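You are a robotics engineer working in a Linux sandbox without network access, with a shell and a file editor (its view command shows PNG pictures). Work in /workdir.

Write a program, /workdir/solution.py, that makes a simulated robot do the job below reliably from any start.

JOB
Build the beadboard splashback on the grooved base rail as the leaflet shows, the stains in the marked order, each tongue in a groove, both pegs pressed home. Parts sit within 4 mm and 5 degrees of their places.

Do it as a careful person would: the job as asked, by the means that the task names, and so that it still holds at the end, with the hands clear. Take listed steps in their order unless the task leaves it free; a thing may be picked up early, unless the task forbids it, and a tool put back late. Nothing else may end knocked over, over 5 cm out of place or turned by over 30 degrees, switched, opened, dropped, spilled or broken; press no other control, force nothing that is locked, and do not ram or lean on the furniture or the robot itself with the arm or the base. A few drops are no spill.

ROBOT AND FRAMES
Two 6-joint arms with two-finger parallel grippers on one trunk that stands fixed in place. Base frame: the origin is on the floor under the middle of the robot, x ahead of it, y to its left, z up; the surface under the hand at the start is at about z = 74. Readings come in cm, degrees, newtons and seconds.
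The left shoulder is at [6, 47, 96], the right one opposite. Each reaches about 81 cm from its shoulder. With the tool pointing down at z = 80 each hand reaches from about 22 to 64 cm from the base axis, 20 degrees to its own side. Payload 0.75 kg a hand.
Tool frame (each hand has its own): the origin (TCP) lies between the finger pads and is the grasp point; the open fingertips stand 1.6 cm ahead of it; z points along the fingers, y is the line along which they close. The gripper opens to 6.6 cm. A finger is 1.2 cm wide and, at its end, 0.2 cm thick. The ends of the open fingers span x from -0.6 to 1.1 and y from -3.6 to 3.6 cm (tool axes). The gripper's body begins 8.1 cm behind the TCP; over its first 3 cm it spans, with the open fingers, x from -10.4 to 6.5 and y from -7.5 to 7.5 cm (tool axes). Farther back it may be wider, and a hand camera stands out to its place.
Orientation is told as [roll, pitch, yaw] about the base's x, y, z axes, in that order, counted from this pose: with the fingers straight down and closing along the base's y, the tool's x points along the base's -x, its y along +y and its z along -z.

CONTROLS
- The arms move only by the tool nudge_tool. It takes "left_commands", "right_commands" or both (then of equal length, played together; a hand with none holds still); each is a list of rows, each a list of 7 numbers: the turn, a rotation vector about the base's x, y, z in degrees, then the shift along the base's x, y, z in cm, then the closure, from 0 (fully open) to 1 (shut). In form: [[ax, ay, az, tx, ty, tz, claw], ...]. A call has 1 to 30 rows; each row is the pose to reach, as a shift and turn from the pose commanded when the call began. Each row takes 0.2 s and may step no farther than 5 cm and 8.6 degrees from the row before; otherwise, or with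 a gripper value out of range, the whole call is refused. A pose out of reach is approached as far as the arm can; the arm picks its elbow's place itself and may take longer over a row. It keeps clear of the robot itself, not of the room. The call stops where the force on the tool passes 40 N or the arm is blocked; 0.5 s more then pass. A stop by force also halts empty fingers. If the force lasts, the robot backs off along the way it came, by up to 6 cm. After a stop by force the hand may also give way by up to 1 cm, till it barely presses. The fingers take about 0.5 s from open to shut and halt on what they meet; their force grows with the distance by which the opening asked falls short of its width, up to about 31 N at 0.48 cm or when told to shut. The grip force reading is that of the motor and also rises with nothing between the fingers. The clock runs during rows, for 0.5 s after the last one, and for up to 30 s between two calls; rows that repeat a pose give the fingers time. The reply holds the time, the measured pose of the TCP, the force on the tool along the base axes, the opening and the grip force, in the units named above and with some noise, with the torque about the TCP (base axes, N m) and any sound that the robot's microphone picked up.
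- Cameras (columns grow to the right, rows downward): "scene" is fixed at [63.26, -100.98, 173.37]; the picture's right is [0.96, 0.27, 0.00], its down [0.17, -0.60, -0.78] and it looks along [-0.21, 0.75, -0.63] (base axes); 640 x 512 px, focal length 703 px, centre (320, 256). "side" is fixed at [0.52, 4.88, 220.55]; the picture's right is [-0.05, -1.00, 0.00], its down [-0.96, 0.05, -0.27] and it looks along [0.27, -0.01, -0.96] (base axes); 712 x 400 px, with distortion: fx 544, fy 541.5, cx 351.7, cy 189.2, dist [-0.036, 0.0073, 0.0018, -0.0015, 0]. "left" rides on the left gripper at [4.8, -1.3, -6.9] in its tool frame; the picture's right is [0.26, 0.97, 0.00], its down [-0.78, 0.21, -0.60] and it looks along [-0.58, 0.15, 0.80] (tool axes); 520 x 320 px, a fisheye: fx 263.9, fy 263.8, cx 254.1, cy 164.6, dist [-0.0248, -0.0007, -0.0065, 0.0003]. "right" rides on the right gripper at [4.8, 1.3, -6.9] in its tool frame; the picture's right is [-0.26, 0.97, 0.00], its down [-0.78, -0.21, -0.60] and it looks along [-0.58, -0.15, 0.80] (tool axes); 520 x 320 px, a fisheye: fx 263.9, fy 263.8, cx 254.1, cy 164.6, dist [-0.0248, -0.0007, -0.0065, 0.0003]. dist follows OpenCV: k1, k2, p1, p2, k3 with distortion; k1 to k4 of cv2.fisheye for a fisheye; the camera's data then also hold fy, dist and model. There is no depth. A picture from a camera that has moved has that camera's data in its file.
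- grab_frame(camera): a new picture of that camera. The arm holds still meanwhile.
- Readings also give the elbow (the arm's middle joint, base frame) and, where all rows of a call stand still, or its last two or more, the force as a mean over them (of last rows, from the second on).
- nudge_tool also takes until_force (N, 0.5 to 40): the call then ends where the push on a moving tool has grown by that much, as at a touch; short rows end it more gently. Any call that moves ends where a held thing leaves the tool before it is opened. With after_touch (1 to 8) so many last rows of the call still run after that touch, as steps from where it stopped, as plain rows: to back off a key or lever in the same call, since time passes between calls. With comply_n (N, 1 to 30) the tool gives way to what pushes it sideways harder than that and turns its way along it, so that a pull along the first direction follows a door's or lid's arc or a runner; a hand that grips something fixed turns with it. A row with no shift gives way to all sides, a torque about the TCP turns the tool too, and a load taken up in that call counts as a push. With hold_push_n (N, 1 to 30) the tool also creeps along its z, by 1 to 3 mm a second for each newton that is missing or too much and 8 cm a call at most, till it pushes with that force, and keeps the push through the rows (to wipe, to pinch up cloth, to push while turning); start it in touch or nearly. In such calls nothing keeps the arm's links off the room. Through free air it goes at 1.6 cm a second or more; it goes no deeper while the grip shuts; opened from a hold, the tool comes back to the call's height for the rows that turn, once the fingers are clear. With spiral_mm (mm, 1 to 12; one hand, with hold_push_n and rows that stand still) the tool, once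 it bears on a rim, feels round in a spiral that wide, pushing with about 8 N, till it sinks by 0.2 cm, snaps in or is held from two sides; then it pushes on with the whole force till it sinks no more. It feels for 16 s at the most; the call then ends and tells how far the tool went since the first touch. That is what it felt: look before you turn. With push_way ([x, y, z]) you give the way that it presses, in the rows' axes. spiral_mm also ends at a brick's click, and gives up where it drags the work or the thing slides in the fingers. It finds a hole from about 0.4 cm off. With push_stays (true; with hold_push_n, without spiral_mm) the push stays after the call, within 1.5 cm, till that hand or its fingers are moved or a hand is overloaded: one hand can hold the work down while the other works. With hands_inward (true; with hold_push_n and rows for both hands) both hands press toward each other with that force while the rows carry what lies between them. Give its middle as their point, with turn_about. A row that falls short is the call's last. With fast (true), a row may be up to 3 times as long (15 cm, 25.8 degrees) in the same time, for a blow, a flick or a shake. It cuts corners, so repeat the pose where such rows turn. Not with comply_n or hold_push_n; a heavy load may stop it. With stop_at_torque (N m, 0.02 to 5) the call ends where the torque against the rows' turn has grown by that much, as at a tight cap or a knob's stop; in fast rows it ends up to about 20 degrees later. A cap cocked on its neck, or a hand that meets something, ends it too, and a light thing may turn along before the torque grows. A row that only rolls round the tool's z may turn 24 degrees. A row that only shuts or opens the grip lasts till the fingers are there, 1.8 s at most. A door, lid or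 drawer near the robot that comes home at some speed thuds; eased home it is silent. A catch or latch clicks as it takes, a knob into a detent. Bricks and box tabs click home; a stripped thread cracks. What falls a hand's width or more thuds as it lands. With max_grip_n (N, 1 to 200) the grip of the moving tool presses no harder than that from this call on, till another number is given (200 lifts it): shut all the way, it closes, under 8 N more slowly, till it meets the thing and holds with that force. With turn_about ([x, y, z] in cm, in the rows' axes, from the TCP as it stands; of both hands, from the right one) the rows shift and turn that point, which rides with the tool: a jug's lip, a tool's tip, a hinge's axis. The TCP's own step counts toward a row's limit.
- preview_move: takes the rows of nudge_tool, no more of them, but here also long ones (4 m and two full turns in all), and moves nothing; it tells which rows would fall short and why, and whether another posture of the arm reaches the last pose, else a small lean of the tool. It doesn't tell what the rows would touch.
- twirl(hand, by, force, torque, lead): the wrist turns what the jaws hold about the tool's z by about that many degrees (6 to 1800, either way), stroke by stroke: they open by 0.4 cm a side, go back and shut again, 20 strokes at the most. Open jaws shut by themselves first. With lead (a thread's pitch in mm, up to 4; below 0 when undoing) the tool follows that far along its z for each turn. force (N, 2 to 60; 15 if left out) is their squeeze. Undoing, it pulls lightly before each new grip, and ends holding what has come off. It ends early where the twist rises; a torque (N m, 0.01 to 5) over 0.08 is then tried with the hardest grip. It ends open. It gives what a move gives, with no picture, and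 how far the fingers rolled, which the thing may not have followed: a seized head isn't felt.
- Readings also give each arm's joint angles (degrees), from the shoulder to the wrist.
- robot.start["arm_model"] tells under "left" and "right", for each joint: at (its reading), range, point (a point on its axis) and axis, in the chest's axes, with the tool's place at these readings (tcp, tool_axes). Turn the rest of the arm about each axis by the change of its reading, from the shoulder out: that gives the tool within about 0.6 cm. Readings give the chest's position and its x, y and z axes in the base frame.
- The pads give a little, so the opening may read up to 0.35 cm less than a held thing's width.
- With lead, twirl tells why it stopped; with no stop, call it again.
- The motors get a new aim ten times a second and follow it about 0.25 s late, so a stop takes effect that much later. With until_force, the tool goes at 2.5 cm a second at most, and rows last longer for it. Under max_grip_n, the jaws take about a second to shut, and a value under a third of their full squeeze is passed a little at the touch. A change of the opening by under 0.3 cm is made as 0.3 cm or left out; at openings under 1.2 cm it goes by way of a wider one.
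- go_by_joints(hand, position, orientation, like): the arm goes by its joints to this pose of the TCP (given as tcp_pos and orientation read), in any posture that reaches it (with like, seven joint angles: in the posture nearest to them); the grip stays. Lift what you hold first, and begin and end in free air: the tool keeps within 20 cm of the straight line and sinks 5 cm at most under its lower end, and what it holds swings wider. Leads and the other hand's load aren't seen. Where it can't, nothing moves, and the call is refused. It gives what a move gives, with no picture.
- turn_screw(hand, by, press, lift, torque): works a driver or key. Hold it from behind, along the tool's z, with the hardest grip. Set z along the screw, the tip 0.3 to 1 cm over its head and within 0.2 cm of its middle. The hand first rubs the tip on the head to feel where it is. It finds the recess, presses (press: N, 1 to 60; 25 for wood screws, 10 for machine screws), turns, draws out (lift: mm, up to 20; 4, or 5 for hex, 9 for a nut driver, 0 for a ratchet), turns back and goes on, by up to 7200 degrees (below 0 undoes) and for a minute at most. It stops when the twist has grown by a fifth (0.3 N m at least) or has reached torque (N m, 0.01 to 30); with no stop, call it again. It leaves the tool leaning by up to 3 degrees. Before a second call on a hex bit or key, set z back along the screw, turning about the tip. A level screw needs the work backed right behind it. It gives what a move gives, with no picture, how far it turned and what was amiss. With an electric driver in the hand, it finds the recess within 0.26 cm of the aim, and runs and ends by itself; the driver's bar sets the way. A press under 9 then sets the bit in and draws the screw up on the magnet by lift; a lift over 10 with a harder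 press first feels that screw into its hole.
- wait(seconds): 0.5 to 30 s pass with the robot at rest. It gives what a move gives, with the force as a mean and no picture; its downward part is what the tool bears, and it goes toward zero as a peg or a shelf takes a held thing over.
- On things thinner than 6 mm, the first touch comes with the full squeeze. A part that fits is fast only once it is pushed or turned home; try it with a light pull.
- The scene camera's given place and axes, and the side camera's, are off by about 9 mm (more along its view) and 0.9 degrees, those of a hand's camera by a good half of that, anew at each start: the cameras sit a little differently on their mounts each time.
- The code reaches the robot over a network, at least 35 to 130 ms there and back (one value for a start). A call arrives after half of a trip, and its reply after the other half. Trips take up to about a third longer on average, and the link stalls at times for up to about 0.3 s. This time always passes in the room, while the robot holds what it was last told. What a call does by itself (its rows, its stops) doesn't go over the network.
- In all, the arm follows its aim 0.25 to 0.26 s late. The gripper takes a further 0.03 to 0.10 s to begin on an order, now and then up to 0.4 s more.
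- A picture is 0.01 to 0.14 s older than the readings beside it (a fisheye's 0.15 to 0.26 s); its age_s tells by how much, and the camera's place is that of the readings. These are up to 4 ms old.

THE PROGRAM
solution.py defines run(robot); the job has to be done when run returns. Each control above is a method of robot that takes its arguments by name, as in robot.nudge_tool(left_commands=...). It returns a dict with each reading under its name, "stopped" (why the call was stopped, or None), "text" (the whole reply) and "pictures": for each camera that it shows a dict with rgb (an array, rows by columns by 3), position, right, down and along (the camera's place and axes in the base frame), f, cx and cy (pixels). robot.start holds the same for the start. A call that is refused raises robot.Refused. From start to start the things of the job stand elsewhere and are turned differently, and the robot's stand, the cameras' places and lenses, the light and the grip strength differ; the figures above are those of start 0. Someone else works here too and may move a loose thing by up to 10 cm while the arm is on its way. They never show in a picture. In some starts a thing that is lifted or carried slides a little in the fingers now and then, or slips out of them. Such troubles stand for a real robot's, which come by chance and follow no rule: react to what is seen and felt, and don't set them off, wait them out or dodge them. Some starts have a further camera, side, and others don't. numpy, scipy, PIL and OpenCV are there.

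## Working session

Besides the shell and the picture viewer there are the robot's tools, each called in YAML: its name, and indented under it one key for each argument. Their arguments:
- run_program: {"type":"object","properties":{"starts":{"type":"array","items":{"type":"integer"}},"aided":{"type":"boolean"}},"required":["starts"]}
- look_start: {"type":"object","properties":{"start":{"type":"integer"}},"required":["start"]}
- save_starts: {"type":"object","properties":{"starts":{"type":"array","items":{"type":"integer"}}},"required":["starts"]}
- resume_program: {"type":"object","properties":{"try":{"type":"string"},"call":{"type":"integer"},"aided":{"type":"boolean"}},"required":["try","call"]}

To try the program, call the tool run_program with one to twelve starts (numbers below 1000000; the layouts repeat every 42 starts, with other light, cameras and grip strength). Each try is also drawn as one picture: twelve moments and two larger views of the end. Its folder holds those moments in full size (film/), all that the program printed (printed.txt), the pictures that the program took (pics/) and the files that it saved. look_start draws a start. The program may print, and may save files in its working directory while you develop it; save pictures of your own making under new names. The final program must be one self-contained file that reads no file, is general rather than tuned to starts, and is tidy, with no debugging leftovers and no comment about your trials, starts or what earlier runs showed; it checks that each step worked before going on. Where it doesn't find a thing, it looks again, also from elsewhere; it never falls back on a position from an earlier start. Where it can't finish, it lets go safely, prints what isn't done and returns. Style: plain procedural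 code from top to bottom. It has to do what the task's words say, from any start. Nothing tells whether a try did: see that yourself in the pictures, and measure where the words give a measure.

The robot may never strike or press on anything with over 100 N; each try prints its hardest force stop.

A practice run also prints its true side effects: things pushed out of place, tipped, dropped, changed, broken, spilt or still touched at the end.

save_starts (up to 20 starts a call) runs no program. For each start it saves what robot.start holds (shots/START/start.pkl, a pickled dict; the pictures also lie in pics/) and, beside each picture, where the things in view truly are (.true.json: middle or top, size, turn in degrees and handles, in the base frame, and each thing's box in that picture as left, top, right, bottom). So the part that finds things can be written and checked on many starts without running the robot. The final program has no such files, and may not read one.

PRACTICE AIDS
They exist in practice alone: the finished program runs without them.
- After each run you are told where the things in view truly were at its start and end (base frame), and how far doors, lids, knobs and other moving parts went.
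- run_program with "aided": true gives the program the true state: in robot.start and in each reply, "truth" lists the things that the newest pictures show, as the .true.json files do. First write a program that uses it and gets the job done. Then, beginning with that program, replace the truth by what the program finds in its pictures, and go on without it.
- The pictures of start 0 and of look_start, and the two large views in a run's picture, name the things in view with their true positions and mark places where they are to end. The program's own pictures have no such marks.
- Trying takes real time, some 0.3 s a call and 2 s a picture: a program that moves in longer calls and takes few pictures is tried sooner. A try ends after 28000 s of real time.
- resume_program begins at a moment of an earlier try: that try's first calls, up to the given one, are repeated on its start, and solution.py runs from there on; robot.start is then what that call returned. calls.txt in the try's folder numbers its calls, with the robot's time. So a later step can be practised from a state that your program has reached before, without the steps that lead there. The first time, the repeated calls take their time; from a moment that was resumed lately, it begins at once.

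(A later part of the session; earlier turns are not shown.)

```bash
cd /workdir; cat src/p3_things.py src/p7_look.py; tail -60 runs/031_start153/log.txt | cut -c1-220
```

```text
# ---------------------------------------------------------------- things
# The panel's frame: origin under the middle of the rail, x the way the panel grows (left to right),
# y away from the robot, z up. A part's own frame lies like the panel's when the part is in its place.

RAIL_TOP = 4.3
SLOT_FLOOR = 2.6
CAP_TOP = 19.8
POST_X = 23.9
POST_Z = 9.75
PITCH = 4.4
BOARD_COUNT = 10
RACK_SLOTS = [(x + 2.4 * (i % 2), -19.7 + 5.6 * i) for x in (-36.5, 34.5) for i in range(5)]


def rectangle(x0, x1, y0, y1):
    return [(x0, y0), (x1, y0), (x1, y1), (x0, y1)]


def circle(radius):
    return [(radius * np.cos(a), radius * np.sin(a)) for a in np.arange(16) * np.pi / 8]


def make_shape(prisms, boxes, spacing=0.35):
    """Samples along the edges of upright prisms (point, direction, two face normals), and solid boxes.

    A prism is its profile, its lowest and highest z, and the size of its lower end as a share of the profile's.
    """
    samples = []
    for profile, low, high, taper in prisms:
        bottom, top = (np.c_[size * np.array(profile), np.full(len(profile), z)] for size, z in ((taper, low), (1, high)))
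        sides = np.roll(top, -1, 0) - top
        normals = unit(np.cross(sides, top - bottom))
        for k, side in enumerate(sides):
            edges = [(bottom[k], taper * side, normals[k], -UP), (top[k], side, normals[k], UP)]
            if np.cross(sides[k - 1], side)[2] > 0:
                edges.append((bottom[k], top[k] - bottom[k], normals[k - 1], normals[k]))
            for start, run, first, second in edges:
                n = max(1, round(norm(run) / spacing))
                samples += [(start + run * (i + 0.5) / n, run / n, first, second) for i in range(n)]
    boxes = np.array(boxes, float).reshape(-1, 3, 2).transpose(0, 2, 1)
    skin = [grid(*[np.linspace(a, b, 2 + int((b - a) / 1.1)) for a, b in box.T]) for box in boxes]
    return Record(samples=np.array(samples), boxes=boxes, skin=np.concatenate(skin))


def block_shape(boxes, spacing=0.35):
    return make_shape([(rectangle(*b[:4]), b[4], b[5], 1) for b in boxes], boxes, spacing)


POST_BOXES = [(-1.8, 1.8, -1.3, 1.3, -5.35, 7.85), (-1.22, 1.22, -0.55, 0.55, -8.85, -5.35),
              (-1.2, 1.2, -0.6, 0.6, 7.85, 8.85)]
BOARD_HALF = [(-1.9, -0.24), (-2.4, -0.24), (-2.4, -0.6), (1.5, -0.6), (1.95, -0.38), (1.95, -0.2), (2.4, -0.19)]
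SHAPES = {
    "fixture": block_shape([(-26.5, 26.5, -2.2, 2.2, 0, RAIL_TOP), (-39.9, -30.7, -21.7, 4.7, 0, 3),
                            (31.1, 40.3, -21.7, 4.7, 0, 3), (-4.2, 4.2, -22.4, -19.6, 0, 2.8)], 0.6),
    "board": make_shape([(BOARD_HALF + [(x, -y) for x, y in BOARD_HALF[::-1]], -8, 8, 1)],
                        [(-2.4, 1.6, -0.6, 0.6, -8, 8), (1.6, 2.4, -0.19, 0.19, -8, 8)]),
    "tongued post": block_shape(POST_BOXES + [(1.8, 2.2, -0.19, 0.19, -5.35, 7.85)]),
    "grooved post": block_shape(POST_BOXES),
    "cap": block_shape([(-26.5, 26.5, -1.8, 1.8, -1.1, 1.1)], 0.5),
    "leaflet": block_shape([(-21, 21, 0, 0.4, 0, 30.4)], 0.8),
    "panel": block_shape([(-26.5, 26.5, -1.8, 1.8, 0, CAP_TOP)], 5),
    "peg": make_shape([(circle(0.8), 0.7, 1.9, 1), (circle(0.28), -1.7, 0.7, 1), (circle(0.28), -1.9, -1.7, 0.6)],
                      [(-0.56, 0.56, -0.56, 0.56, 0.7, 1.9), (-0.19, 0.19, -0.19, 0.19, -1.85, 0.7)], 0.15),
}


def add_thing(kind, T, where):
    """Enters a thing in the picture of the world; where is "fixed", "rack", "table", "hand", "panel" or "lost"."""
    thing = Record(kind=kind, shape=SHAPES[kind], T=T, where=where, stain=None, stayed=False)
    state.things.append(thing)
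    return thing


def obstacles(*but):
    return [thing for thing in state.things if thing.where != "lost" and not any(thing is exempt for exempt in but)]


def lost_things():
    return [thing for thing in state.things if thing.where == "lost"]


def things_of(kind):
    return [thing for thing in state.things if thing.kind == kind]


def in_panel(x, y=0.0, z=0.0):
    return state.fixture.T @ shift(x, y, z)


def free_slots():
    slots = [in_panel(x, y, 8.5) for x, y in RACK_SLOTS]
    return [T for T in slots if not any(t.where == "rack" and norm((t.T - T)[:3, 3]) < 2 for t in state.things)]


def board_x(index):
    return 1.8 - POST_X + 2.4 + PITCH * index


# ---------------------------------------------------------------- looking

def cover(shot, things, margin):
    """Which pixels these things cover, grown by margin."""
    mask = np.zeros_like(shot.usable)
    for thing in things:
        for low, high in thing.shape.boxes + [[-margin], [margin]]:
            long = np.argmax(high - low)
            cuts = np.linspace(low[long], high[long], 2 + int((high - low)[long] / 5))
            for a, b in zip(cuts, cuts[1:]):
                low[long], high[long] = a, b
                points = apply(inv(shot.T) @ thing.T, grid(*np.linspace(low, high, 3).T))
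                points = points[points[:, 2] > 0.3 * norm(points, axis=1)]
                if len(points) > 2:
                    cv2.fillConvexPoly(mask, cv2.convexHull(project(shot.lens, points).round().astype(np.int32)), 1)
    return mask > 0


def hand_shot(arm, picture):
    shot = make_shot(picture, arm.gains)
    arm.joints = shot.joints = joints_for(arm, shot.T @ inv(arm.mount))
    shot.T = tool_pose(arm) @ camera_mount(arm)
    shot.other_arm = cover(shot, body_of(other(arm)), 0.3)
    sort_pixels(shot, own_fingers(arm, shot) | shot.other_arm)
    register(arm, shot)
    if arm.held:
        arm.held.T = tool_pose(arm) @ arm.grip
        shot.T = tool_pose(arm) @ camera_mount(arm)
    return shot


def is_gone(shot, thing):
    """Whether the picture shows bare table where the thing should lie."""
    box = thing.shape.boxes[0]
    points = apply(thing.T, box.mean(0) + 0.8 * np.linspace(-0.5, 0.5, 9)[:, None] * (box[1] - box[0]) * (np.ptp(box, axis=0) > 5))
    eye = shot.T[:3, 3]
    seen = in_view(shot, points) & (first_hit(eye, points - eye, obstacles(thing)) > 1) & (norm(points - eye, axis=1) < 40)
    solid = sample(cv2.dilate(shot.solid, np.ones((7, 7), np.uint8)), pixels(shot, points))
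    return (solid[seen] < 0.2).sum() > 2


def take_shot(arm):
    """A picture from the hand's camera, with its true pose; things that it shows to have been moved count as lost."""
    time.sleep(0.3)
    shot = hand_shot(arm, state.robot.grab_frame(camera=arm.name)["pictures"][arm.name])
    for thing in state.things:
        if thing.where == "table" and is_gone(shot, thing):
            thing.where = "lost"
    return shot


def frames_along(ways):
    """Poses whose z axes point along these ways."""
    ways = unit(np.asarray(ways, float))
    return spin(2, np.arctan2(ways[..., 1], ways[..., 0])) @ spin(1, np.arccos(ways[..., 2]))


def line_of_sight(arm):
    """The way, in the tool's axes, in which the camera sees past the fingers and what they hold."""
    ways = unit(np.array([(-0.34, 0.09 * arm.side, 0.94), (-0.25, 0.5, 0.9), (-0.25, -0.5, 0.9)]))
    if not arm.held:
        return ways[0]
    rays = unit(apply(arm.grip, arm.held.shape.skin) - camera_mount(arm)[:3, 3])
    return ways[(ways @ rays.T).max(1).argmin()]


def viewpoint(arm, target, toward, distance, subject=None):
    """Joint readings from which the camera sees target, as nearly as may be from the side that toward points to."""
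    random = np.random.default_rng(2)
    ways = unit(unit(np.array(toward, float)) + random.normal(size=(90, 3)) * np.linspace(0, 0.8, 90)[:, None])
    ranges = distance * np.exp((0.5 + random.normal(size=90)) * np.linspace(0, 0.35, 90)).clip(0.8, None)
    rolls = spin(2, np.arange(16) * np.pi / 8) @ inv(frames_along(line_of_sight(arm)))
    tools = frames_along(-ways)[:, None] @ rolls
    eyes = target + ranges[:, None] * ways
    tools[..., :3, 3] = eyes[:, None] - tools[..., :3, :3] @ camera_mount(arm)[:3, 3]
    u = solve(arm, tools)
    hidden = first_hit(target, eyes - target, obstacles(subject, state.fixture) + body_of(other(arm))) < 1
    costs = 3 * norm(ways - ways[0], axis=1) + 3 * abs(np.log(ranges / distance)) + 5 * hidden
    costs = (costs[:, None] + strain(u) + 0.25 * np.nan_to_num(norm(u - arm.joints, axis=2))).ravel()
    u = u.reshape(-1, 6)[np.argsort(costs)[:min(300, np.isfinite(costs).sum())]]
    for group in np.array_split(u, 10):
        free = np.nonzero(free_way(arm, group, 0 if arm.held else OPENING) > 2.5)[0]
        if len(free):
            return group[free[0]]
    if distance > 45:
        raise Setback(f"the {arm.name} camera finds no place to look from")
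    return viewpoint(arm, target, toward, 1.5 * distance, subject)


def nearer_arm(point):
    return state.arms[int(point[1] < 0)]


def look_at(arm, target, toward, distance=22.0, subject=None):
    """A picture of target, from the side that toward (in the panel's axes) points to."""
    travel(arm, viewpoint(arm, target, state.fixture.T[:3, :3] @ toward, distance, subject))
    if not arm.held and arm.opening < OPENING:
        set_fingers([arm], OPENING)
    return take_shot(arm)


def spread_about(T, shifts, turns, thing):
    """Covariance of a thing's pose when it shifts and turns by these deviations about the frame T."""
    lever = np.eye(6)
    lever[:3, 3:] = np.cross(np.eye(3), thing.T[:3, 3] - T[:3, 3]).T
    return lever @ spread_of(T, shifts, turns) @ lever.T


def look_over_half(arm):
    """Pictures of the arm's half of the table, from above and from the front."""
    rest(other(arm))
    views = ((20, -10, (0, -0.2, 1)), (28, -14, (0.4, -0.4, 1)), (24, 4, (0.2, -0.1, 1)),
             (8, 6, (0.4, -0.2, 1)), (4, -12, (0.3, 0, 1)), (12, -2, (0.1, -1, 0.8)))
    return [look_at(arm, in_panel(-arm.side * x, y)[:3, 3], np.multiply(toward, (-arm.side, 1, 1)), 32) for x, y, toward in views]


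def look_over_table():
    return [shot for arm in state.arms for shot in look_over_half(arm)]


def survey():
    """Takes each camera over its half of the table, and learns from that where the hands truly are."""
    firsts = [hand_shot(arm, state.robot.start["pictures"][arm.name]) for arm in state.arms]
    shots = []
    for arm, first in zip(state.arms, firsts):
        own = [first] + look_over_half(arm)
        if len(arm.sightings) < 3:
            raise GiveUp(f"the {arm.name} camera does not find the rail")
        arm.finger_fit = fit_fingers(arm, own)
        calibrate(arm)
        for shot in own:
            sort_pixels(shot, own_fingers(arm, shot) | shot.other_arm)
            register(arm, shot)
        shots += own
    return shots


[1677s c662] fit peg hand [133] 0.43 L61 [-0.14  0.19  0.18  2.21  1.53 -0.51]
[1677s c662] fit peg hand [134] 0.82 L63 [-0.09  0.06 -0.01  6.58  0.74 -0.25]
[1681s c664] fit peg hand [135] 0.89 L55 [ 0.01  0.04 -0.    2.41 -0.05 -0.12]
[1685s c668]   hole [0. 0. 0.] [136, 137]
[1704s c683]   steady [ 0.   -0.12  0.02] aim [-0.04  0.14  0.03] tilt 0.4339186950980349
[1705s c684]   follow False [ 0.05 -0.31  1.12 -0.2  -0.77 -0.4 ] [-3.7 -4.4  5.5]
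[1707s c686] fit peg hand [138] 0.86 L59 [ 0.03  0.03 -0.01  0.93 -0.34 -0.11]
[1710s c689]   steady [-0.01  0.03 -0.11] aim [0. 0. 0.] tilt 0.28119514970097725
[1712s c690]   follow False [ 0.05  0.    1.13  0.17 -0.83 -0.08] [-1.3 -0.4  7.4]
[1713s c692] fit peg hand [139] 0.88 L55 [ 0.    0.01 -0.01  0.73 -0.3  -0.12]
[1731s c707]   steady [ 0.02 -0.02 -0.  ] aim [ 0.07 -0.07 -0.07] tilt 0.25851445305355064
[1732s c708]   follow False [-0.01  0.01  1.15  0.23 -0.9   0.22] [-1.4 -2.2  7.1]
[1733s c710] fit peg hand [140] 0.86 L53 [ 0.01 -0.08  0.06 -0.82 -0.72 -0.02]
[1744s c719]   steady [-0.01  0.03  0.06] aim [ 0.02 -0.08 -0.04] tilt 0.4022327730591465
[1746s c720]   follow False [ 0.    0.09  1.15  0.39 -0.96  0.28] [-0.3  1.4  5. ]
[1747s c722] fit peg hand [141] 0.86 L57 [-0.   -0.02  0.02 -0.75 -0.21 -0.04]
[1765s c737]   steady [0.03 0.01 0.02] aim [ 0.05 -0.04  0.01] tilt 0.3545082504805787
[1766s c738]   follow False [ 0.    0.12  1.12  0.07 -0.81  0.33] [0.5 1.2 5.5]
[1768s c740] fit peg hand [142] 0.83 L56 [ 0.01 -0.07  0.02  0.4  -0.41 -0.08]
[1775s c746]   steady [ 0.04  0.01 -0.02] aim [ 0.08 -0.12 -0.05] tilt 0.44261240125310697
[1776s c747]   follow False [-0.02  0.13  1.16 -0.13 -0.95  0.18] [-3.  -1.   6.5]
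[1778s c749] fit peg hand [143] 0.81 L56 [ 0.    0.    0.    0.71 -0.22 -0.08]
[1796s c764]   steady [-0.03  0.13  0.08] aim [ 0.06 -0.07 -0.07] tilt 0.21121043962852737
[1797s c765]   follow False [-0.    0.13  1.16  0.26 -0.82  0.11] [-1.1  0.5  6.7]
[1798s c767] fit peg hand [144] 0.85 L54 [-0.   -0.02  0.01 -0.3  -0.16 -0.07]
[1817s c782]   steady [-0.08  0.09 -0.01] aim [0.18 0.02 0.08] tilt 0.2037718819692373
[1818s c783]   follow False [-0.11  0.06  1.04  0.07 -0.65  0.24] [-1.1 -1.1  5.8]
[1819s c785] fit peg hand [145] 0.81 L55 [ 0.   -0.02  0.01  0.01 -0.2  -0.07]
[1827s c791]   steady [ 0.01  0.   -0.01] aim [ 0.11 -0.1  -0.03] tilt 0.32400552975597463
[1828s c792]   follow False [-0.05  0.08  1.14  0.3  -1.01  0.17] [ 0.2 -0.1  6.9]
[1829s c794] fit peg hand [146] 0.78 L57 [ 0.   -0.04  0.02  0.52 -0.25 -0.11]
[1829s c794] fit peg hand [147] 0.86 L53 [-0.06  0.06  0.07  2.21  0.19 -0.33]
[1829s c794]   !! start_peg Setback the peg has turned in the fingers ['start_peg:2006']
[1829s c794] > recover
[1829s c794] > set_peg peg@[23.8 -0.  23. ]
[1829s c794] > start_peg peg@[23.8 -0.  23. ] right
[1834s c796] fit peg hand [148] 0.77 L64 [ 0.01  0.05  0.01  2.15 -0.31 -0.14]
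[1834s c796] fit peg hand [149] 0.76 L65 [-0.01  0.33  0.05  5.01  0.84 -0.45]
[1834s c796] fit peg hand [150] 0.73 L65 [ 0.07 -0.09 -0.05 -1.12 -0.55  0.06]
[1834s c796] fit peg hand [151] 0.75 L65 [-0.01  0.59  0.2  13.72  1.14 -0.52]
[1834s c796] fit peg hand [152] 0.79 L64 [  0.1   -0.26  -0.13 -10.86  -1.32   0.39]
[1834s c796] fit peg hand [153] 0.42 L60 [-0.12  0.16  0.12  3.29  1.48 -0.56]
[1834s c796] fit peg hand [154] 0.56 L59 [ 0.13 -0.26  0.1  -7.35 -1.74 -0.1 ]
[1834s c796] fit peg hand [155] 0.29 L53 [-0.13  0.08 -0.01 -0.65  1.18 -0.11]
[1834s c796] fit peg hand [156] 0.29 L41 [ 0.02  0.17 -0.01  0.81  0.28  0.08]
[1838s c798] fit peg hand [157] 0.86 L52 [-0.01 -0.07  0.06 -1.63 -0.26  0.02]
[1843s c802]   hole [0. 0. 0.] [158, 159]
[1847s c805]   steady [-0.02 -0.   -0.05] aim [0. 0. 0.] tilt 0.079338524088079
[1849s c807]   follow False [-0.02 -0.07  0.53  0.35 -1.06 -0.03] [-3.8 -3.8  6.9]
[1853s c809] > press_down peg@[23.9  0.  20.5] . 22
[1865s c813]   come_up right -0.00 [1.  0.5 3.1]
[1866s c814]   press [-0.39 -0.15 -0.83 -0.96  1.36  0.44] [1.3 0.2 4. ]
[1868s c815]   press [-0.47  0.02 -0.94 -0.83  1.49  0.54] [-0.8  0.  10.5]
[1870s c816]   press [-0.66  0.05 -1.01 -0.91  1.84  0.78] [ 0.5  2.6 17.8]
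[1870s c817]   press [-0.7   0.05 -1.02 -0.98  1.9   0.89] [ 0.   2.2 17.3]
[1879s c821] fit peg panel [160] 0.56 L27 [ 0.09 -0.    0.17  0.01  0.06 -0.  ]
[1879s c821] fit peg panel [161] 0.75 L10 [ 0.05 -0.   -1.02  0.19 -0.04  0.  ]
[1879s c821] inspect peg [ 0.05 -1.02  0.19]
[1879s c821] > free_hands
[1883s c822] end cpu 149.158420638 rss 347
```

```bash
cd /workdir; grep -n "" runs/031_start153/log.txt | awk -F: '$1>0' | grep -n "15[0-9][0-9]s\|16[0-7][0-9]s" | cut -d: -f3- | cut -c1-200 | tail -50; ls runs/031_start153 | head -20; cat dev/v2.py | head -40
```

```text
[1504s c576]   follow True [ 0.03 -0.05  0.26  0.03 -0.16  0.17] [1.8 0.1 6.2]
[1504s c577] fit grooved post hand [116] 0.87 L35 [-0.01  0.   -0.09 -0.02 -0.16 -0.04]
[1508s c580] fit grooved post panel [117] 0.91 L54 [ 0.02  0.03  0.01 -0.15 -0.09  0.  ]
[1508s c580] inspect grooved post [0.03 0.01 0.17]
[1508s c580] saved s18
[1508s c580] > put_cap cap@[  3.4 -11.8   1.1]
[1508s c580] > take_cap cap@[  3.4 -11.8   1.1]
[1521s c582] > pick_up left+right cap@[  3.4 -11.8   1.1] .
[1534s c588] fit cap table [118, 119] 0.89 L165 [ 0.15 -0.02 -0.   -0.    0.04  0.01]
[1540s c591]   shut [ 0.04  0.02 -0.    0.01  0.03 -0.06] [ 0.03  0.   -0.04  0.07 -0.08  0.11] [3.58, 3.57]
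[1548s c596] fit cap hand [120, 121] 0.97 L115 [-0.11  0.05 -0.12 -0.21  0.04  0.15]
[1553s c599]   follow True [ 0.2   0.07  0.3  -0.05 -0.13  0.21] [ 0.08 -0.05  0.31  0.17 -0.14 -0.07] [-0.2  1.1  5. ]
[1573s c609] fit cap panel [122, 123] 0.68 L217 [ 0.04 -0.04 -0.    1.01 -0.01 -0.  ]
[1573s c609] fit cap panel [124, 125] 0.97 L213 [ 0.04 -0.08  0.05  3.81 -0.05  0.13]
[1573s c609] inspect cap [0.09 0.05 3.81]
[1573s c609] saved s19
[1573s c609] > set_peg peg@[ -7.6 -24.3   0.8]
[1573s c609] > take_peg peg@[ -7.6 -24.3   0.8] left
[1578s c610]   peggrasp 0 0 35
[1578s c610] > pick_up left peg@[ -7.6 -24.3   0.8] .
[1588s c614] fit peg table [126] 0.86 L50 [ 0.03  0.   -0.    0.    0.95 -0.  ]
[1594s c619]   shut [-0.01  0.01 -0.   -0.01  0.   -0.1 ] [1.45]
[1596s c620] > start_peg peg@[ -7.6 -24.2   5.2] left
[1604s c623] fit peg hand [127] 0.97 L59 [-0.07  0.09  0.1   3.12  1.05 -0.19]
[1609s c627]   hole [ 0.   -0.07  0.03] [128, 129]
[1617s c633]   steady [ 0.03 -0.03  0.09] aim [-0.02 -0.11 -0.06] tilt 0.17241534272662193
[1619s c635]   follow True [ 0.1   0.15  0.32  0.1  -0.61  0.  ] [-1.7  1.4  3.9]
[1622s c637] > press_down peg@[-23.9  -0.1  20.5] . 22
[1630s c640]   come_up left 0.41 [ 2.1 -0.9  5.9]
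[1632s c641]   press [-0.04  0.24  0.79  0.21  0.11 -0.01] [-0.3 -1.2 12.4]
[1633s c642]   press [-0.04  0.24 -0.03  0.25  0.46 -0.14] [ 3.  -1.9 16. ]
[1635s c643]   press [ 0.01  0.22 -0.08  0.13  0.33  0.09] [ 1.1 -0.6 23.7]
[1636s c644]   press [-0.01  0.22 -0.08  0.19  0.39  0.08] [ 0.8 -0.3 23. ]
[1647s c649] fit peg panel [130] 0.97 L20 [ 0.11 -0.01 -0.    0.1   0.13  0.  ]
[1647s c649] inspect peg [ 0.11 -0.    0.17]
[1647s c649] saved s20
[1647s c649] > set_peg peg@[  3.9 -14.5   0.8]
[1647s c649] > take_peg peg@[  3.9 -14.5   0.8] right
[1654s c650]   peggrasp 0 0 25
[1654s c650] > pick_up right peg@[  3.9 -14.5   0.8] .
[1660s c653] fit peg table [131] 0.92 L50 [ 0.19 -0.   -0.03  0.   -1.88  0.  ]
[1667s c658]   shut [-0.02  0.    0.   -0.02  0.   -0.  ] [1.48]
[1669s c659] > start_peg peg@[  4.1 -14.3   5.2] right
[1677s c662] fit peg hand [132] 0.78 L64 [-0.13  0.2   0.04  1.69  2.14 -0.76]
[1677s c662] fit peg hand [133] 0.43 L61 [-0.14  0.19  0.18  2.21  1.53 -0.51]
[1677s c662] fit peg hand [134] 0.82 L63 [-0.09  0.06 -0.01  6.58  0.74 -0.25]
calls.txt
f001.jpg
f002.jpg
f003.jpg
f004.jpg
f005.jpg
f006.jpg
f007.jpg
f008.jpg
f009.jpg
f010.jpg
f011.jpg
f012.jpg
f013.jpg
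f014.jpg
f015.jpg
f016.jpg
f017.jpg
f018.jpg
f019.jpg
import sys,cv2,numpy as np,glob
ims=[]
for a in sys.argv[3:]:
    r,rest=a.split('/'); s,n=rest.split(':'); im=cv2.imread(f'/workdir/runs/{int(r):03d}_start{s}/f{int(n):03d}.jpg'); cv2.putText(im,a,(5,40),0,.6,(0,255,255),1,cv2.LINE_AA); ims.append(im)
c=int(sys.argv[1]); sc=float(sys.argv[2])
while len(ims)%c: ims.append(ims[0]*0)
m=np.vstack([np.hstack(ims[i:i+c]) for i in range(0,len(ims),c)]); cv2.imwrite('/workdir/v/m.png',cv2.resize(m,None,fx=sc,fy=sc,interpolation=cv2.INTER_AREA))
```

```bash
cd /workdir; python3 dev/v2.py 3 1.0 31/153:124 31/153:125 31/153:136 31/153:137 31/153:158 31/153:161; ls runs/031_start153 | grep -v "^f[0-9]"
```

```text
calls.txt
film
film.png
log.txt
pics
printed.txt
s01.pkl
s02.pkl
s03.pkl
s04.pkl
s05.pkl
s06.pkl
s07.pkl
s08.pkl
s09.pkl
s10.pkl
s11.pkl
s12.pkl
s13.pkl
s14.pkl
s15.pkl
s16.pkl
s17.pkl
s18.pkl
s19.pkl
s20.pkl
solution.py
```

View /workdir/v/m.png

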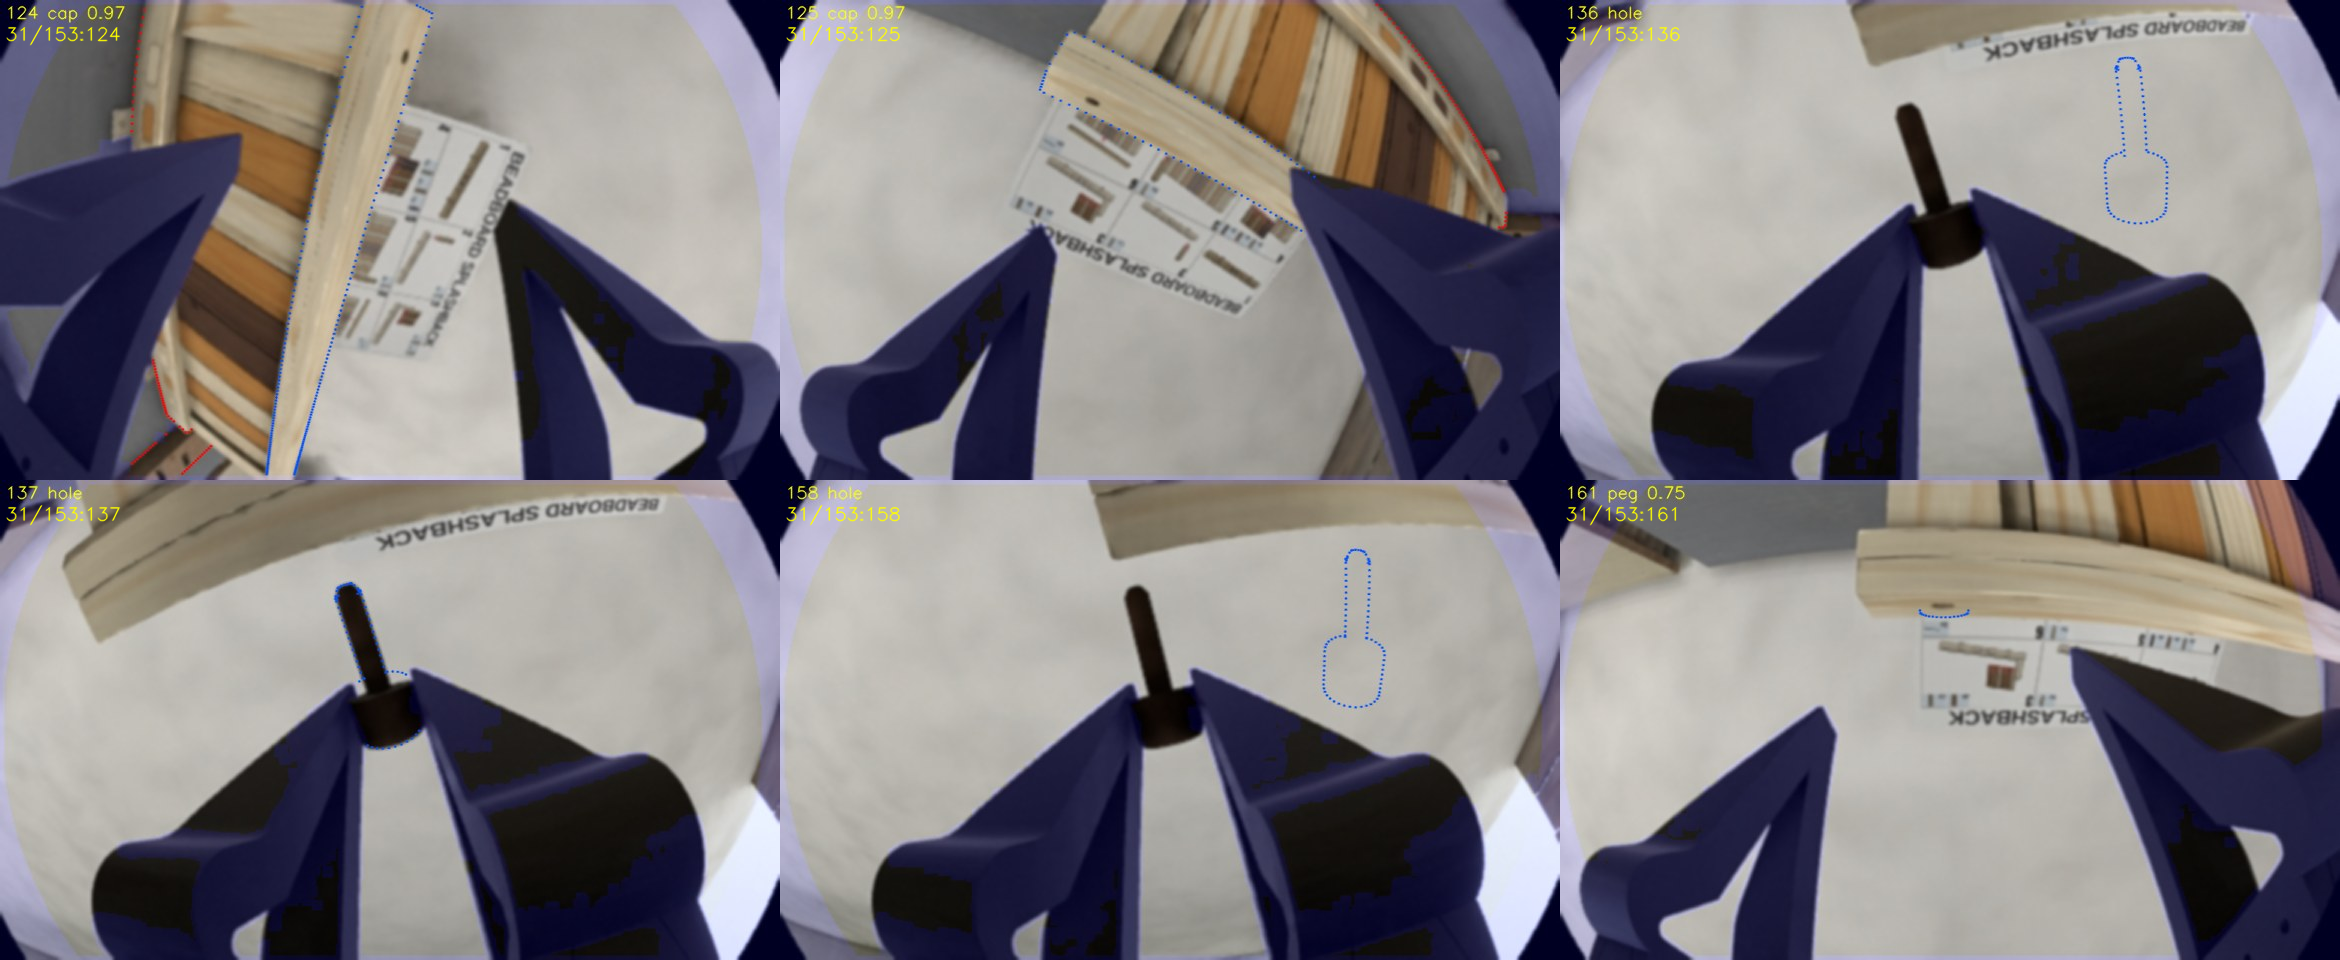

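```bash
cd /workdir; cat src/p9_plan.py; grep -h "hole \[" runs/028_*/log.txt runs/031_*/log.txt | awk '{$1="";$2="";print}' | cut -c1-40 | tr '\n' ';' | cut -c1-2500
```

```text
# ---------------------------------------------------------------- choosing grasps

def grasps_at(centre, closing, thickness, tilts, bite, cost=0.0, turn=np.eye(4), spare=2.2):
    """Grasps that close along the x (0) or y (1) of the thing, turned by turn; at tilt 0 the fingers point down that z.

    The fingertips go bite cm past centre, and open by spare cm more than the thickness.
    """
    square = shift(*centre) @ turn @ spin(2, (1 - closing) * np.pi / 2) @ spin(1, np.pi)
    return [Record(G=square @ spin(1, tilt * DEG) @ spin(2, flip) @ shift(-0.3, 0, bite - 1.6), thickness=thickness,
                   opening=min(thickness + spare, OPENING), cost=cost + 0.1 * abs(np.sin(tilt * DEG)))
            for tilt in tilts for flip in (0, np.pi)]


ROLLS = spin(2, np.arange(24) * 15 * DEG)
CAP_END_GRASPS = [grasp for x in (9, 13, 17, 19.5, 21, 24.5)
                  for grasp in grasps_at((x, 0, 0), 1, 3.6, np.r_[-50, -45, -40:41:10, 45, 50], 0.5, 0.03 * abs(x - 18), spare=1.8)]


def down_to_table(grasp, up, depth):
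    """The grasp, moved along its fingers till the lower fingertip is just over a table that lies depth under the thing."""
    tips = apply(grasp.G, grid([-0.25, 0.9], np.array([-1, 1]) * (grasp.opening / 2 + 0.25), [1.6]))
    grasp.G = grasp.G @ shift(z=((tips @ up).min() + depth - 0.03) / -(grasp.G[:3, 2] @ up))
    return grasp


def make_grasps():
    fan, sides = np.arange(-90, 91, 15), np.r_[-135:-44:15, 45:136:15]
    grasps = {"board": grasps_at((-0.2, 0, 6.6), 1, 1.2, fan, 1.4) + grasps_at((-0.2, 0, -6.6), 1, 1.2, fan + 180, 1.4, 0.3)
              + grasps_at((0, 0, 6.9), 0, 4.8, np.arange(-60, 61, 15), 1.1, 1.0, spare=1.2), "cap": [], "peg": []}
    for z in (-3, 1.5):
        grasps["board"] += grasps_at((-0.2, 0, z), 1, 1.2, sides, 1.2, 0.3) + grasps_at((0, 0, z), 0, 4.8, sides, 0.1, 1.0, spare=1.2)
    for kind, tongue in (("tongued post", 0.4), ("grooved post", 0.0)):
        grasps[kind] = grasps_at((0, 0, 6.6), 1, 2.6, fan, 1.2) + grasps_at((tongue / 2, 0, 6.6), 0, 3.6 + tongue, fan, 1.0, 0.4)
        for z in (-3.5, 0, 3):
            grasps[kind] += (grasps_at((0, 0, z), 1, 2.6, sides, 1.1, 0.1)
                             + grasps_at((tongue / 2, 0, z), 0, 3.6 + tongue, sides, 0.8, 0.3, spare=1.8))
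        for z in (-1.5, 1.5):
            grasps[kind] += grasps_at((tongue / 2, 0, z), 0, 3.6 + tongue, sides[abs(abs(sides) - 90) < 40], -0.1, 2.0, spare=0.9)
    for x, roll in grid((-4, -2, 0, 2, 4), (-16, -8, 0, 8, 16)):
        grasps["cap"] += [down_to_table(grasp, UP, 0.9) for grasp in grasps_at(
            (x, 0, 0), 1, 3.6, np.arange(-40, 41, 10), 0.5, 0.08 * x * x + 0.07 * abs(roll), spin(0, roll * DEG), 1.6)]
    for askew, roll in grid((-30, -15, 0, 15, 30), (-12, -6, 0, 6, 12)):
        turn, cost = inv(LYING) @ spin(2, askew * DEG), 0.04 * abs(askew) + 0.012 * roll ** 2
        found = grasps_at((0, 0, 1.3), 0, 1.6 + abs(askew) / 300, np.arange(-40, 41, 10), 0.5, cost,
                          turn @ spin(1, roll * DEG), 1.1 + abs(askew) / 60)
        if askew == roll == 0:
            found += grasps_at((0, 0, 0), 1, 3.8, np.arange(-40, 41, 10), 0.5, 0.8, turn, 1.0)
        grasps["peg"] += [down_to_table(grasp, (0, 1, 0), 0.8) for grasp in found]
    return grasps


GRASPS = make_grasps()
HEAD_GRASPS = [down_to_table(grasp, (0, 1, 0), 0.8) for roll in (-10, 0, 10) for tilt in np.arange(5, 41, 5)
               for grasp in grasps_at((0, 0, 1.3), 0, 1.6, (-tilt, tilt), 0.5, 0.06 * abs(roll) + 0.04 * max(25 - tilt, 0),
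                                      inv(LYING) @ spin(1, roll * DEG), 1.1) if max(grasp.G[2, 0], grasp.G[2, 2]) < 0]
EDGE_GRASPS = [grasp for z, roll in grid((-5, 4.5), (-20, 0, 20)) for grasp in grasps_at(
    (-0.2, 0, z), 1, 1.2, np.r_[-120:-59:15, 60:121:15], -0.8, 1.5, spin(2, roll * DEG))]
BACK_OFF = np.array([shift(z=-d) for d in (0, 1, 2.5, 4, 6)])
MEETINGS = np.array([pose(turn, at) for turn in Rotation.random(400, random_state=0).as_matrix()
                     for at in ((40, -7, 110), (40, 7, 110), (46, 0, 110))])


def grasps_for(thing):
    """The grasps for a thing; a fallen board may also be taken askew by its edge, so that it tips into the fingers."""
    return GRASPS[thing.kind] + (EDGE_GRASPS if (thing.kind, thing.where) == ("board", "table") else [])


def ill_omen(arm, u):
    """A cost for joint readings like those at which the present step has already failed."""
    return sum((0.8 * np.exp(-(np.nan_to_num(norm(u - posture, axis=-1)) / (30 * DEG)) ** 2) for posture in arm.failed_at),
               np.zeros(u.shape[:-1]))


def stroke_costs(arm, tools, openings, things):
    """For rows of tool poses (ways by poses): how strained and cramped each way is; infinite if it cannot be gone."""
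    u = solve(arm, tools)
    costs = np.where((abs(np.diff(u, axis=1)) < 50 * DEG).all((1, 2)), strain(u).max(1) + ill_omen(arm, u).max(1), np.inf)
    costs[tools[:, 0, 2, 3] - 9 * tools[:, 0, 2, 2] < TABLE + 2] = np.inf
    for opening in np.unique(openings):
        good = np.nonzero(np.isfinite(costs) & (np.array(openings) == opening))[0]
        if len(good):
            least = clearance(arm, u[good].reshape(-1, 6), opening, things).reshape(2, len(good), -1).min(2)
            costs[good] += np.where(least > 0.15, 2 * np.maximum(0, 1 - least) ** 2, np.inf).sum(0)
    return costs


def handling_costs(arm, thing, grasps, way, things=None):
    """What it takes, with each grasp, to close on or let go of the thing at way[0] and to move it along the way."""
    things = obstacles(thing) if things is None else things
    G = np.array([g.G for g in grasps])
    stand_in = Record(T=way[0], shape=thing.shape)
    costs = stroke_costs(arm, (way[0] @ G)[:, None] @ BACK_OFF, [g.opening for g in grasps], things + [stand_in])
    good = np.nonzero(np.isfinite(costs))[0]
    if len(good):
        costs[good] = np.maximum(costs[good], stroke_costs(arm, way[None] @ G[good, None],
                                                           [grasps[k].thickness for k in good], things))
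    return costs + [g.cost for g in grasps]


def reach_costs(arm, grasps, poses):
    """How well the arm reaches each grasp (rows) with the thing at each of the poses (columns)."""
    costs = []
    for grasp in grasps:
        tools = poses @ grasp.G
        u = joints_for(arm, tools)
        costs.append(strain(u) + ill_omen(arm, u) + 0.4 * (1 + tools[:, 2, 2]) ** 2)
    return np.array(costs)


def sharing_costs(giver, grasp, taker, grasps, margin):
    """How close the giver's hand, holding with grasp, comes to the taker's with each of its grasps."""
    balls = hand_balls(taker, 5.5)
    hands = np.array([g.G for g in grasps])[:, None] @ BACK_OFF[::4]
    givers = [Record(T=grasp.G @ back, shape=hand_shape(giver, grasp.opening)) for back in BACK_OFF[::4]]
    least = room(apply(hands, balls[:, :3]).reshape(len(grasps), -1, 3), np.tile(balls[:, 3], 2), givers)
    return np.where(least > margin, 2 + 0.5 * (AMPLE - least) + 6 * np.maximum(0, 1 - least), np.inf) + [g.cost for g in grasps]


def handover_costs(giver, grasp, reach, plan, level, margin=1.0):
    """Costs (the taker's grasps by meeting places) of going on after a handover from this grasp."""
    taker = other(giver)
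    onward = plan.onward[level][taker.name]
    good = np.nonzero(np.isfinite(onward[:plan.square]))[0]
    costs = np.full((len(onward), len(MEETINGS)), np.inf)
    if len(good) and np.isfinite(reach).any():
        sharing = sharing_costs(giver, grasp, taker, [plan.grasps[k] for k in good], margin)
        costs[good] = (onward[good] + sharing)[:, None] + plan.reach[taker.name][good] + reach
    return costs


def way_costs(arm, thing, grasps, plan):
    return np.array([handling_costs(arm, thing, grasps, way) + extra for way, extra in zip(plan.ways, plan.extras)])


def make_plan(thing, ways, extras, grasps=None):
    """What it takes, for each arm and grasp, to bring the thing in by the best of several ways.

    A way is a row of the thing's poses from its end back; extras are the ways' own costs. Entry n of onward
    holds the costs with up to n handovers; with a list of grasps given, there are none.
    """
    plan = Record(grasps=grasps or grasps_for(thing), square=len(GRASPS[thing.kind]), ways=ways, extras=extras, reach={},
                  levels=1 if grasps else 3)
    plan.onward = [{arm.name: way_costs(arm, thing, plan.grasps, plan).min(0) for arm in state.arms}]
    return plan


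def allow_handovers(plan, count):
    """Extends the plan to so many handovers."""
    plan.reach = plan.reach or {arm.name: reach_costs(arm, plan.grasps, MEETINGS) for arm in state.arms}
    while len(plan.onward) <= count:
        level = len(plan.onward) - 1
        plan.onward.append({arm.name: np.minimum(plan.onward[level][arm.name], [
            handover_costs(arm, g, reach, plan, level).min() for g, reach in zip(plan.grasps, plan.reach[arm.name])])
            for arm in state.arms})


def raised(T, heights=(0, 2, 4.5)):
    return np.array([shift(z=height) @ T for height in heights])


def choose_pick(thing, plan):
    """The arm and the grasp with which to pick the thing up."""
    picks = {arm.name: handling_costs(arm, thing, plan.grasps, raised(thing.T)) for arm in state.arms}
    for level in range(plan.levels):
        if level:
            allow_handovers(plan, level)
        totals = np.array([picks[arm.name] + plan.onward[level][arm.name] for arm in state.arms])
        if totals.min() < (np.inf if level == plan.levels - 1 else 4.5 + 4 * level):
            k, g = np.unravel_index(totals.argmin(), totals.shape)
            return state.arms[k], plan.grasps[g]
    raise Setback(f"no grasp brings the {thing.kind} to its place")


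def choose_poke(face, half, past, leans, stroke, things):
    """An arm, a pose in which its shut fingertips touch a face that is to be pushed along its z, and the cost.

    The face has the half sizes half; the tips reach past cm beyond its middle and start stroke cm before it.
    """
    tips = np.concatenate([grid(np.linspace(low, high, 4), np.linspace(-thick, thick, 5), [z]) for z in np.arange(-1.5, 1.7, 0.1)
                           for low, high, thick in [(0.36 * z - 0.68, 1.05 - 0.25 * z, 0.93 - 0.43 * z)]])
    angles = grid(np.arange(0, 360, 15), leans, np.arange(0, 360, 30)) * DEG
    tools = spin(2, angles[:, 0]) @ spin(1, angles[:, 1]) @ spin(2, angles[:, 2]) @ shift(-0.25, 0, past - 1.6)
    points = apply(tools, tips)
    tools[:, 2, 3] -= np.where((abs(points[..., :2]) < half).all(2), points[..., 2], -9).max(1)
    strokes = np.stack([face @ shift(z=-back) @ tools for back in (stroke, stroke / 2, 0, -0.5)], 1)
    costs = np.array([stroke_costs(arm, strokes, np.zeros(len(tools)), things) + 0.6 * angles[:, 1] ** 2
                      + np.minimum(strain(solve(arm, face @ shift(z=2.5) @ tools)), 3) for arm in state.arms])
    k, best = np.unravel_index(costs.argmin(), costs.shape)
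    return state.arms[k], strokes[best, 2], costs.min()


  hole [ 0.02 -0.03 -0.05] [153, 154];  hole [-0.08 0.01 -0. ] [161, 162];  hole [ 0.02 -0.01 -0.05] [141, 142];  hole [-0.07 -0.24 0.04] [146, 147];  !! take_peg Setback no grasp brings th;  hole [-0.37 -0.26 0.08] [181, 182];  !! start_peg Setback the peg misses it;  hole [ 0.01 -0.16 0.03] [195, 196];  hole [ 0.04 0.05 -0.05] [200, 201];  !! take_peg Setback no grasp brings th;  hole [-0.05 0.05 0. ] [159, 160];  hole [-0.02 -0.04 -0.05] [164, 165];  hole [-0.1 0.01 -0.02] [116, 117];  hole [-0.05 -0.1 -0.04] [122, 123];  hole [ 0.11 -0.13 0.02] [102, 103];  hole [ 0.06 -0.1 0.05] [107, 108];  hole [-0.08 0.07 -0.03] [224, 225];  !! take_peg Setback no grasp brings th;  hole [-0.01 -0.07 -0.01] [242, 243];  hole [-0.2 -0.02 -0.02] [107, 108];  hole [-0.11 0.02 0. ] [153, 154];  hole [-0.02 -0.03 -0.01] [158, 159];  hole [-0.17 0.01 -0.09] [188, 189];  hole [ 0.04 -0.07 -0. ] [193, 194];  hole [-0.11 -0. -0.01] [166, 167];  hole [-0.04 0.06 -0.06] [176, 177];  hole [ 0. -0.07 0.03] [128, 129];  hole [0. 0. 0.] [136, 137];  hole [0. 0. 0.] [158, 159];  hole [-0.05 -0.04 -0.1 ] [180, 181];  hole [-0.03 -0.06 -0.02] [187, 188];  hole [-0.06 -0.06 -0.01] [135, 136];  hole [-0.06 -0.1 -0.02] [140, 141];  hole [-0.03 0. -0.05] [137, 138];  hole [-0.01 -0.06 -0.01] [142, 143];  hole [-0.3 -0. 0.07] [135, 136];  hole [ 0.01 -0.01 -0.05] [140, 141];
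```

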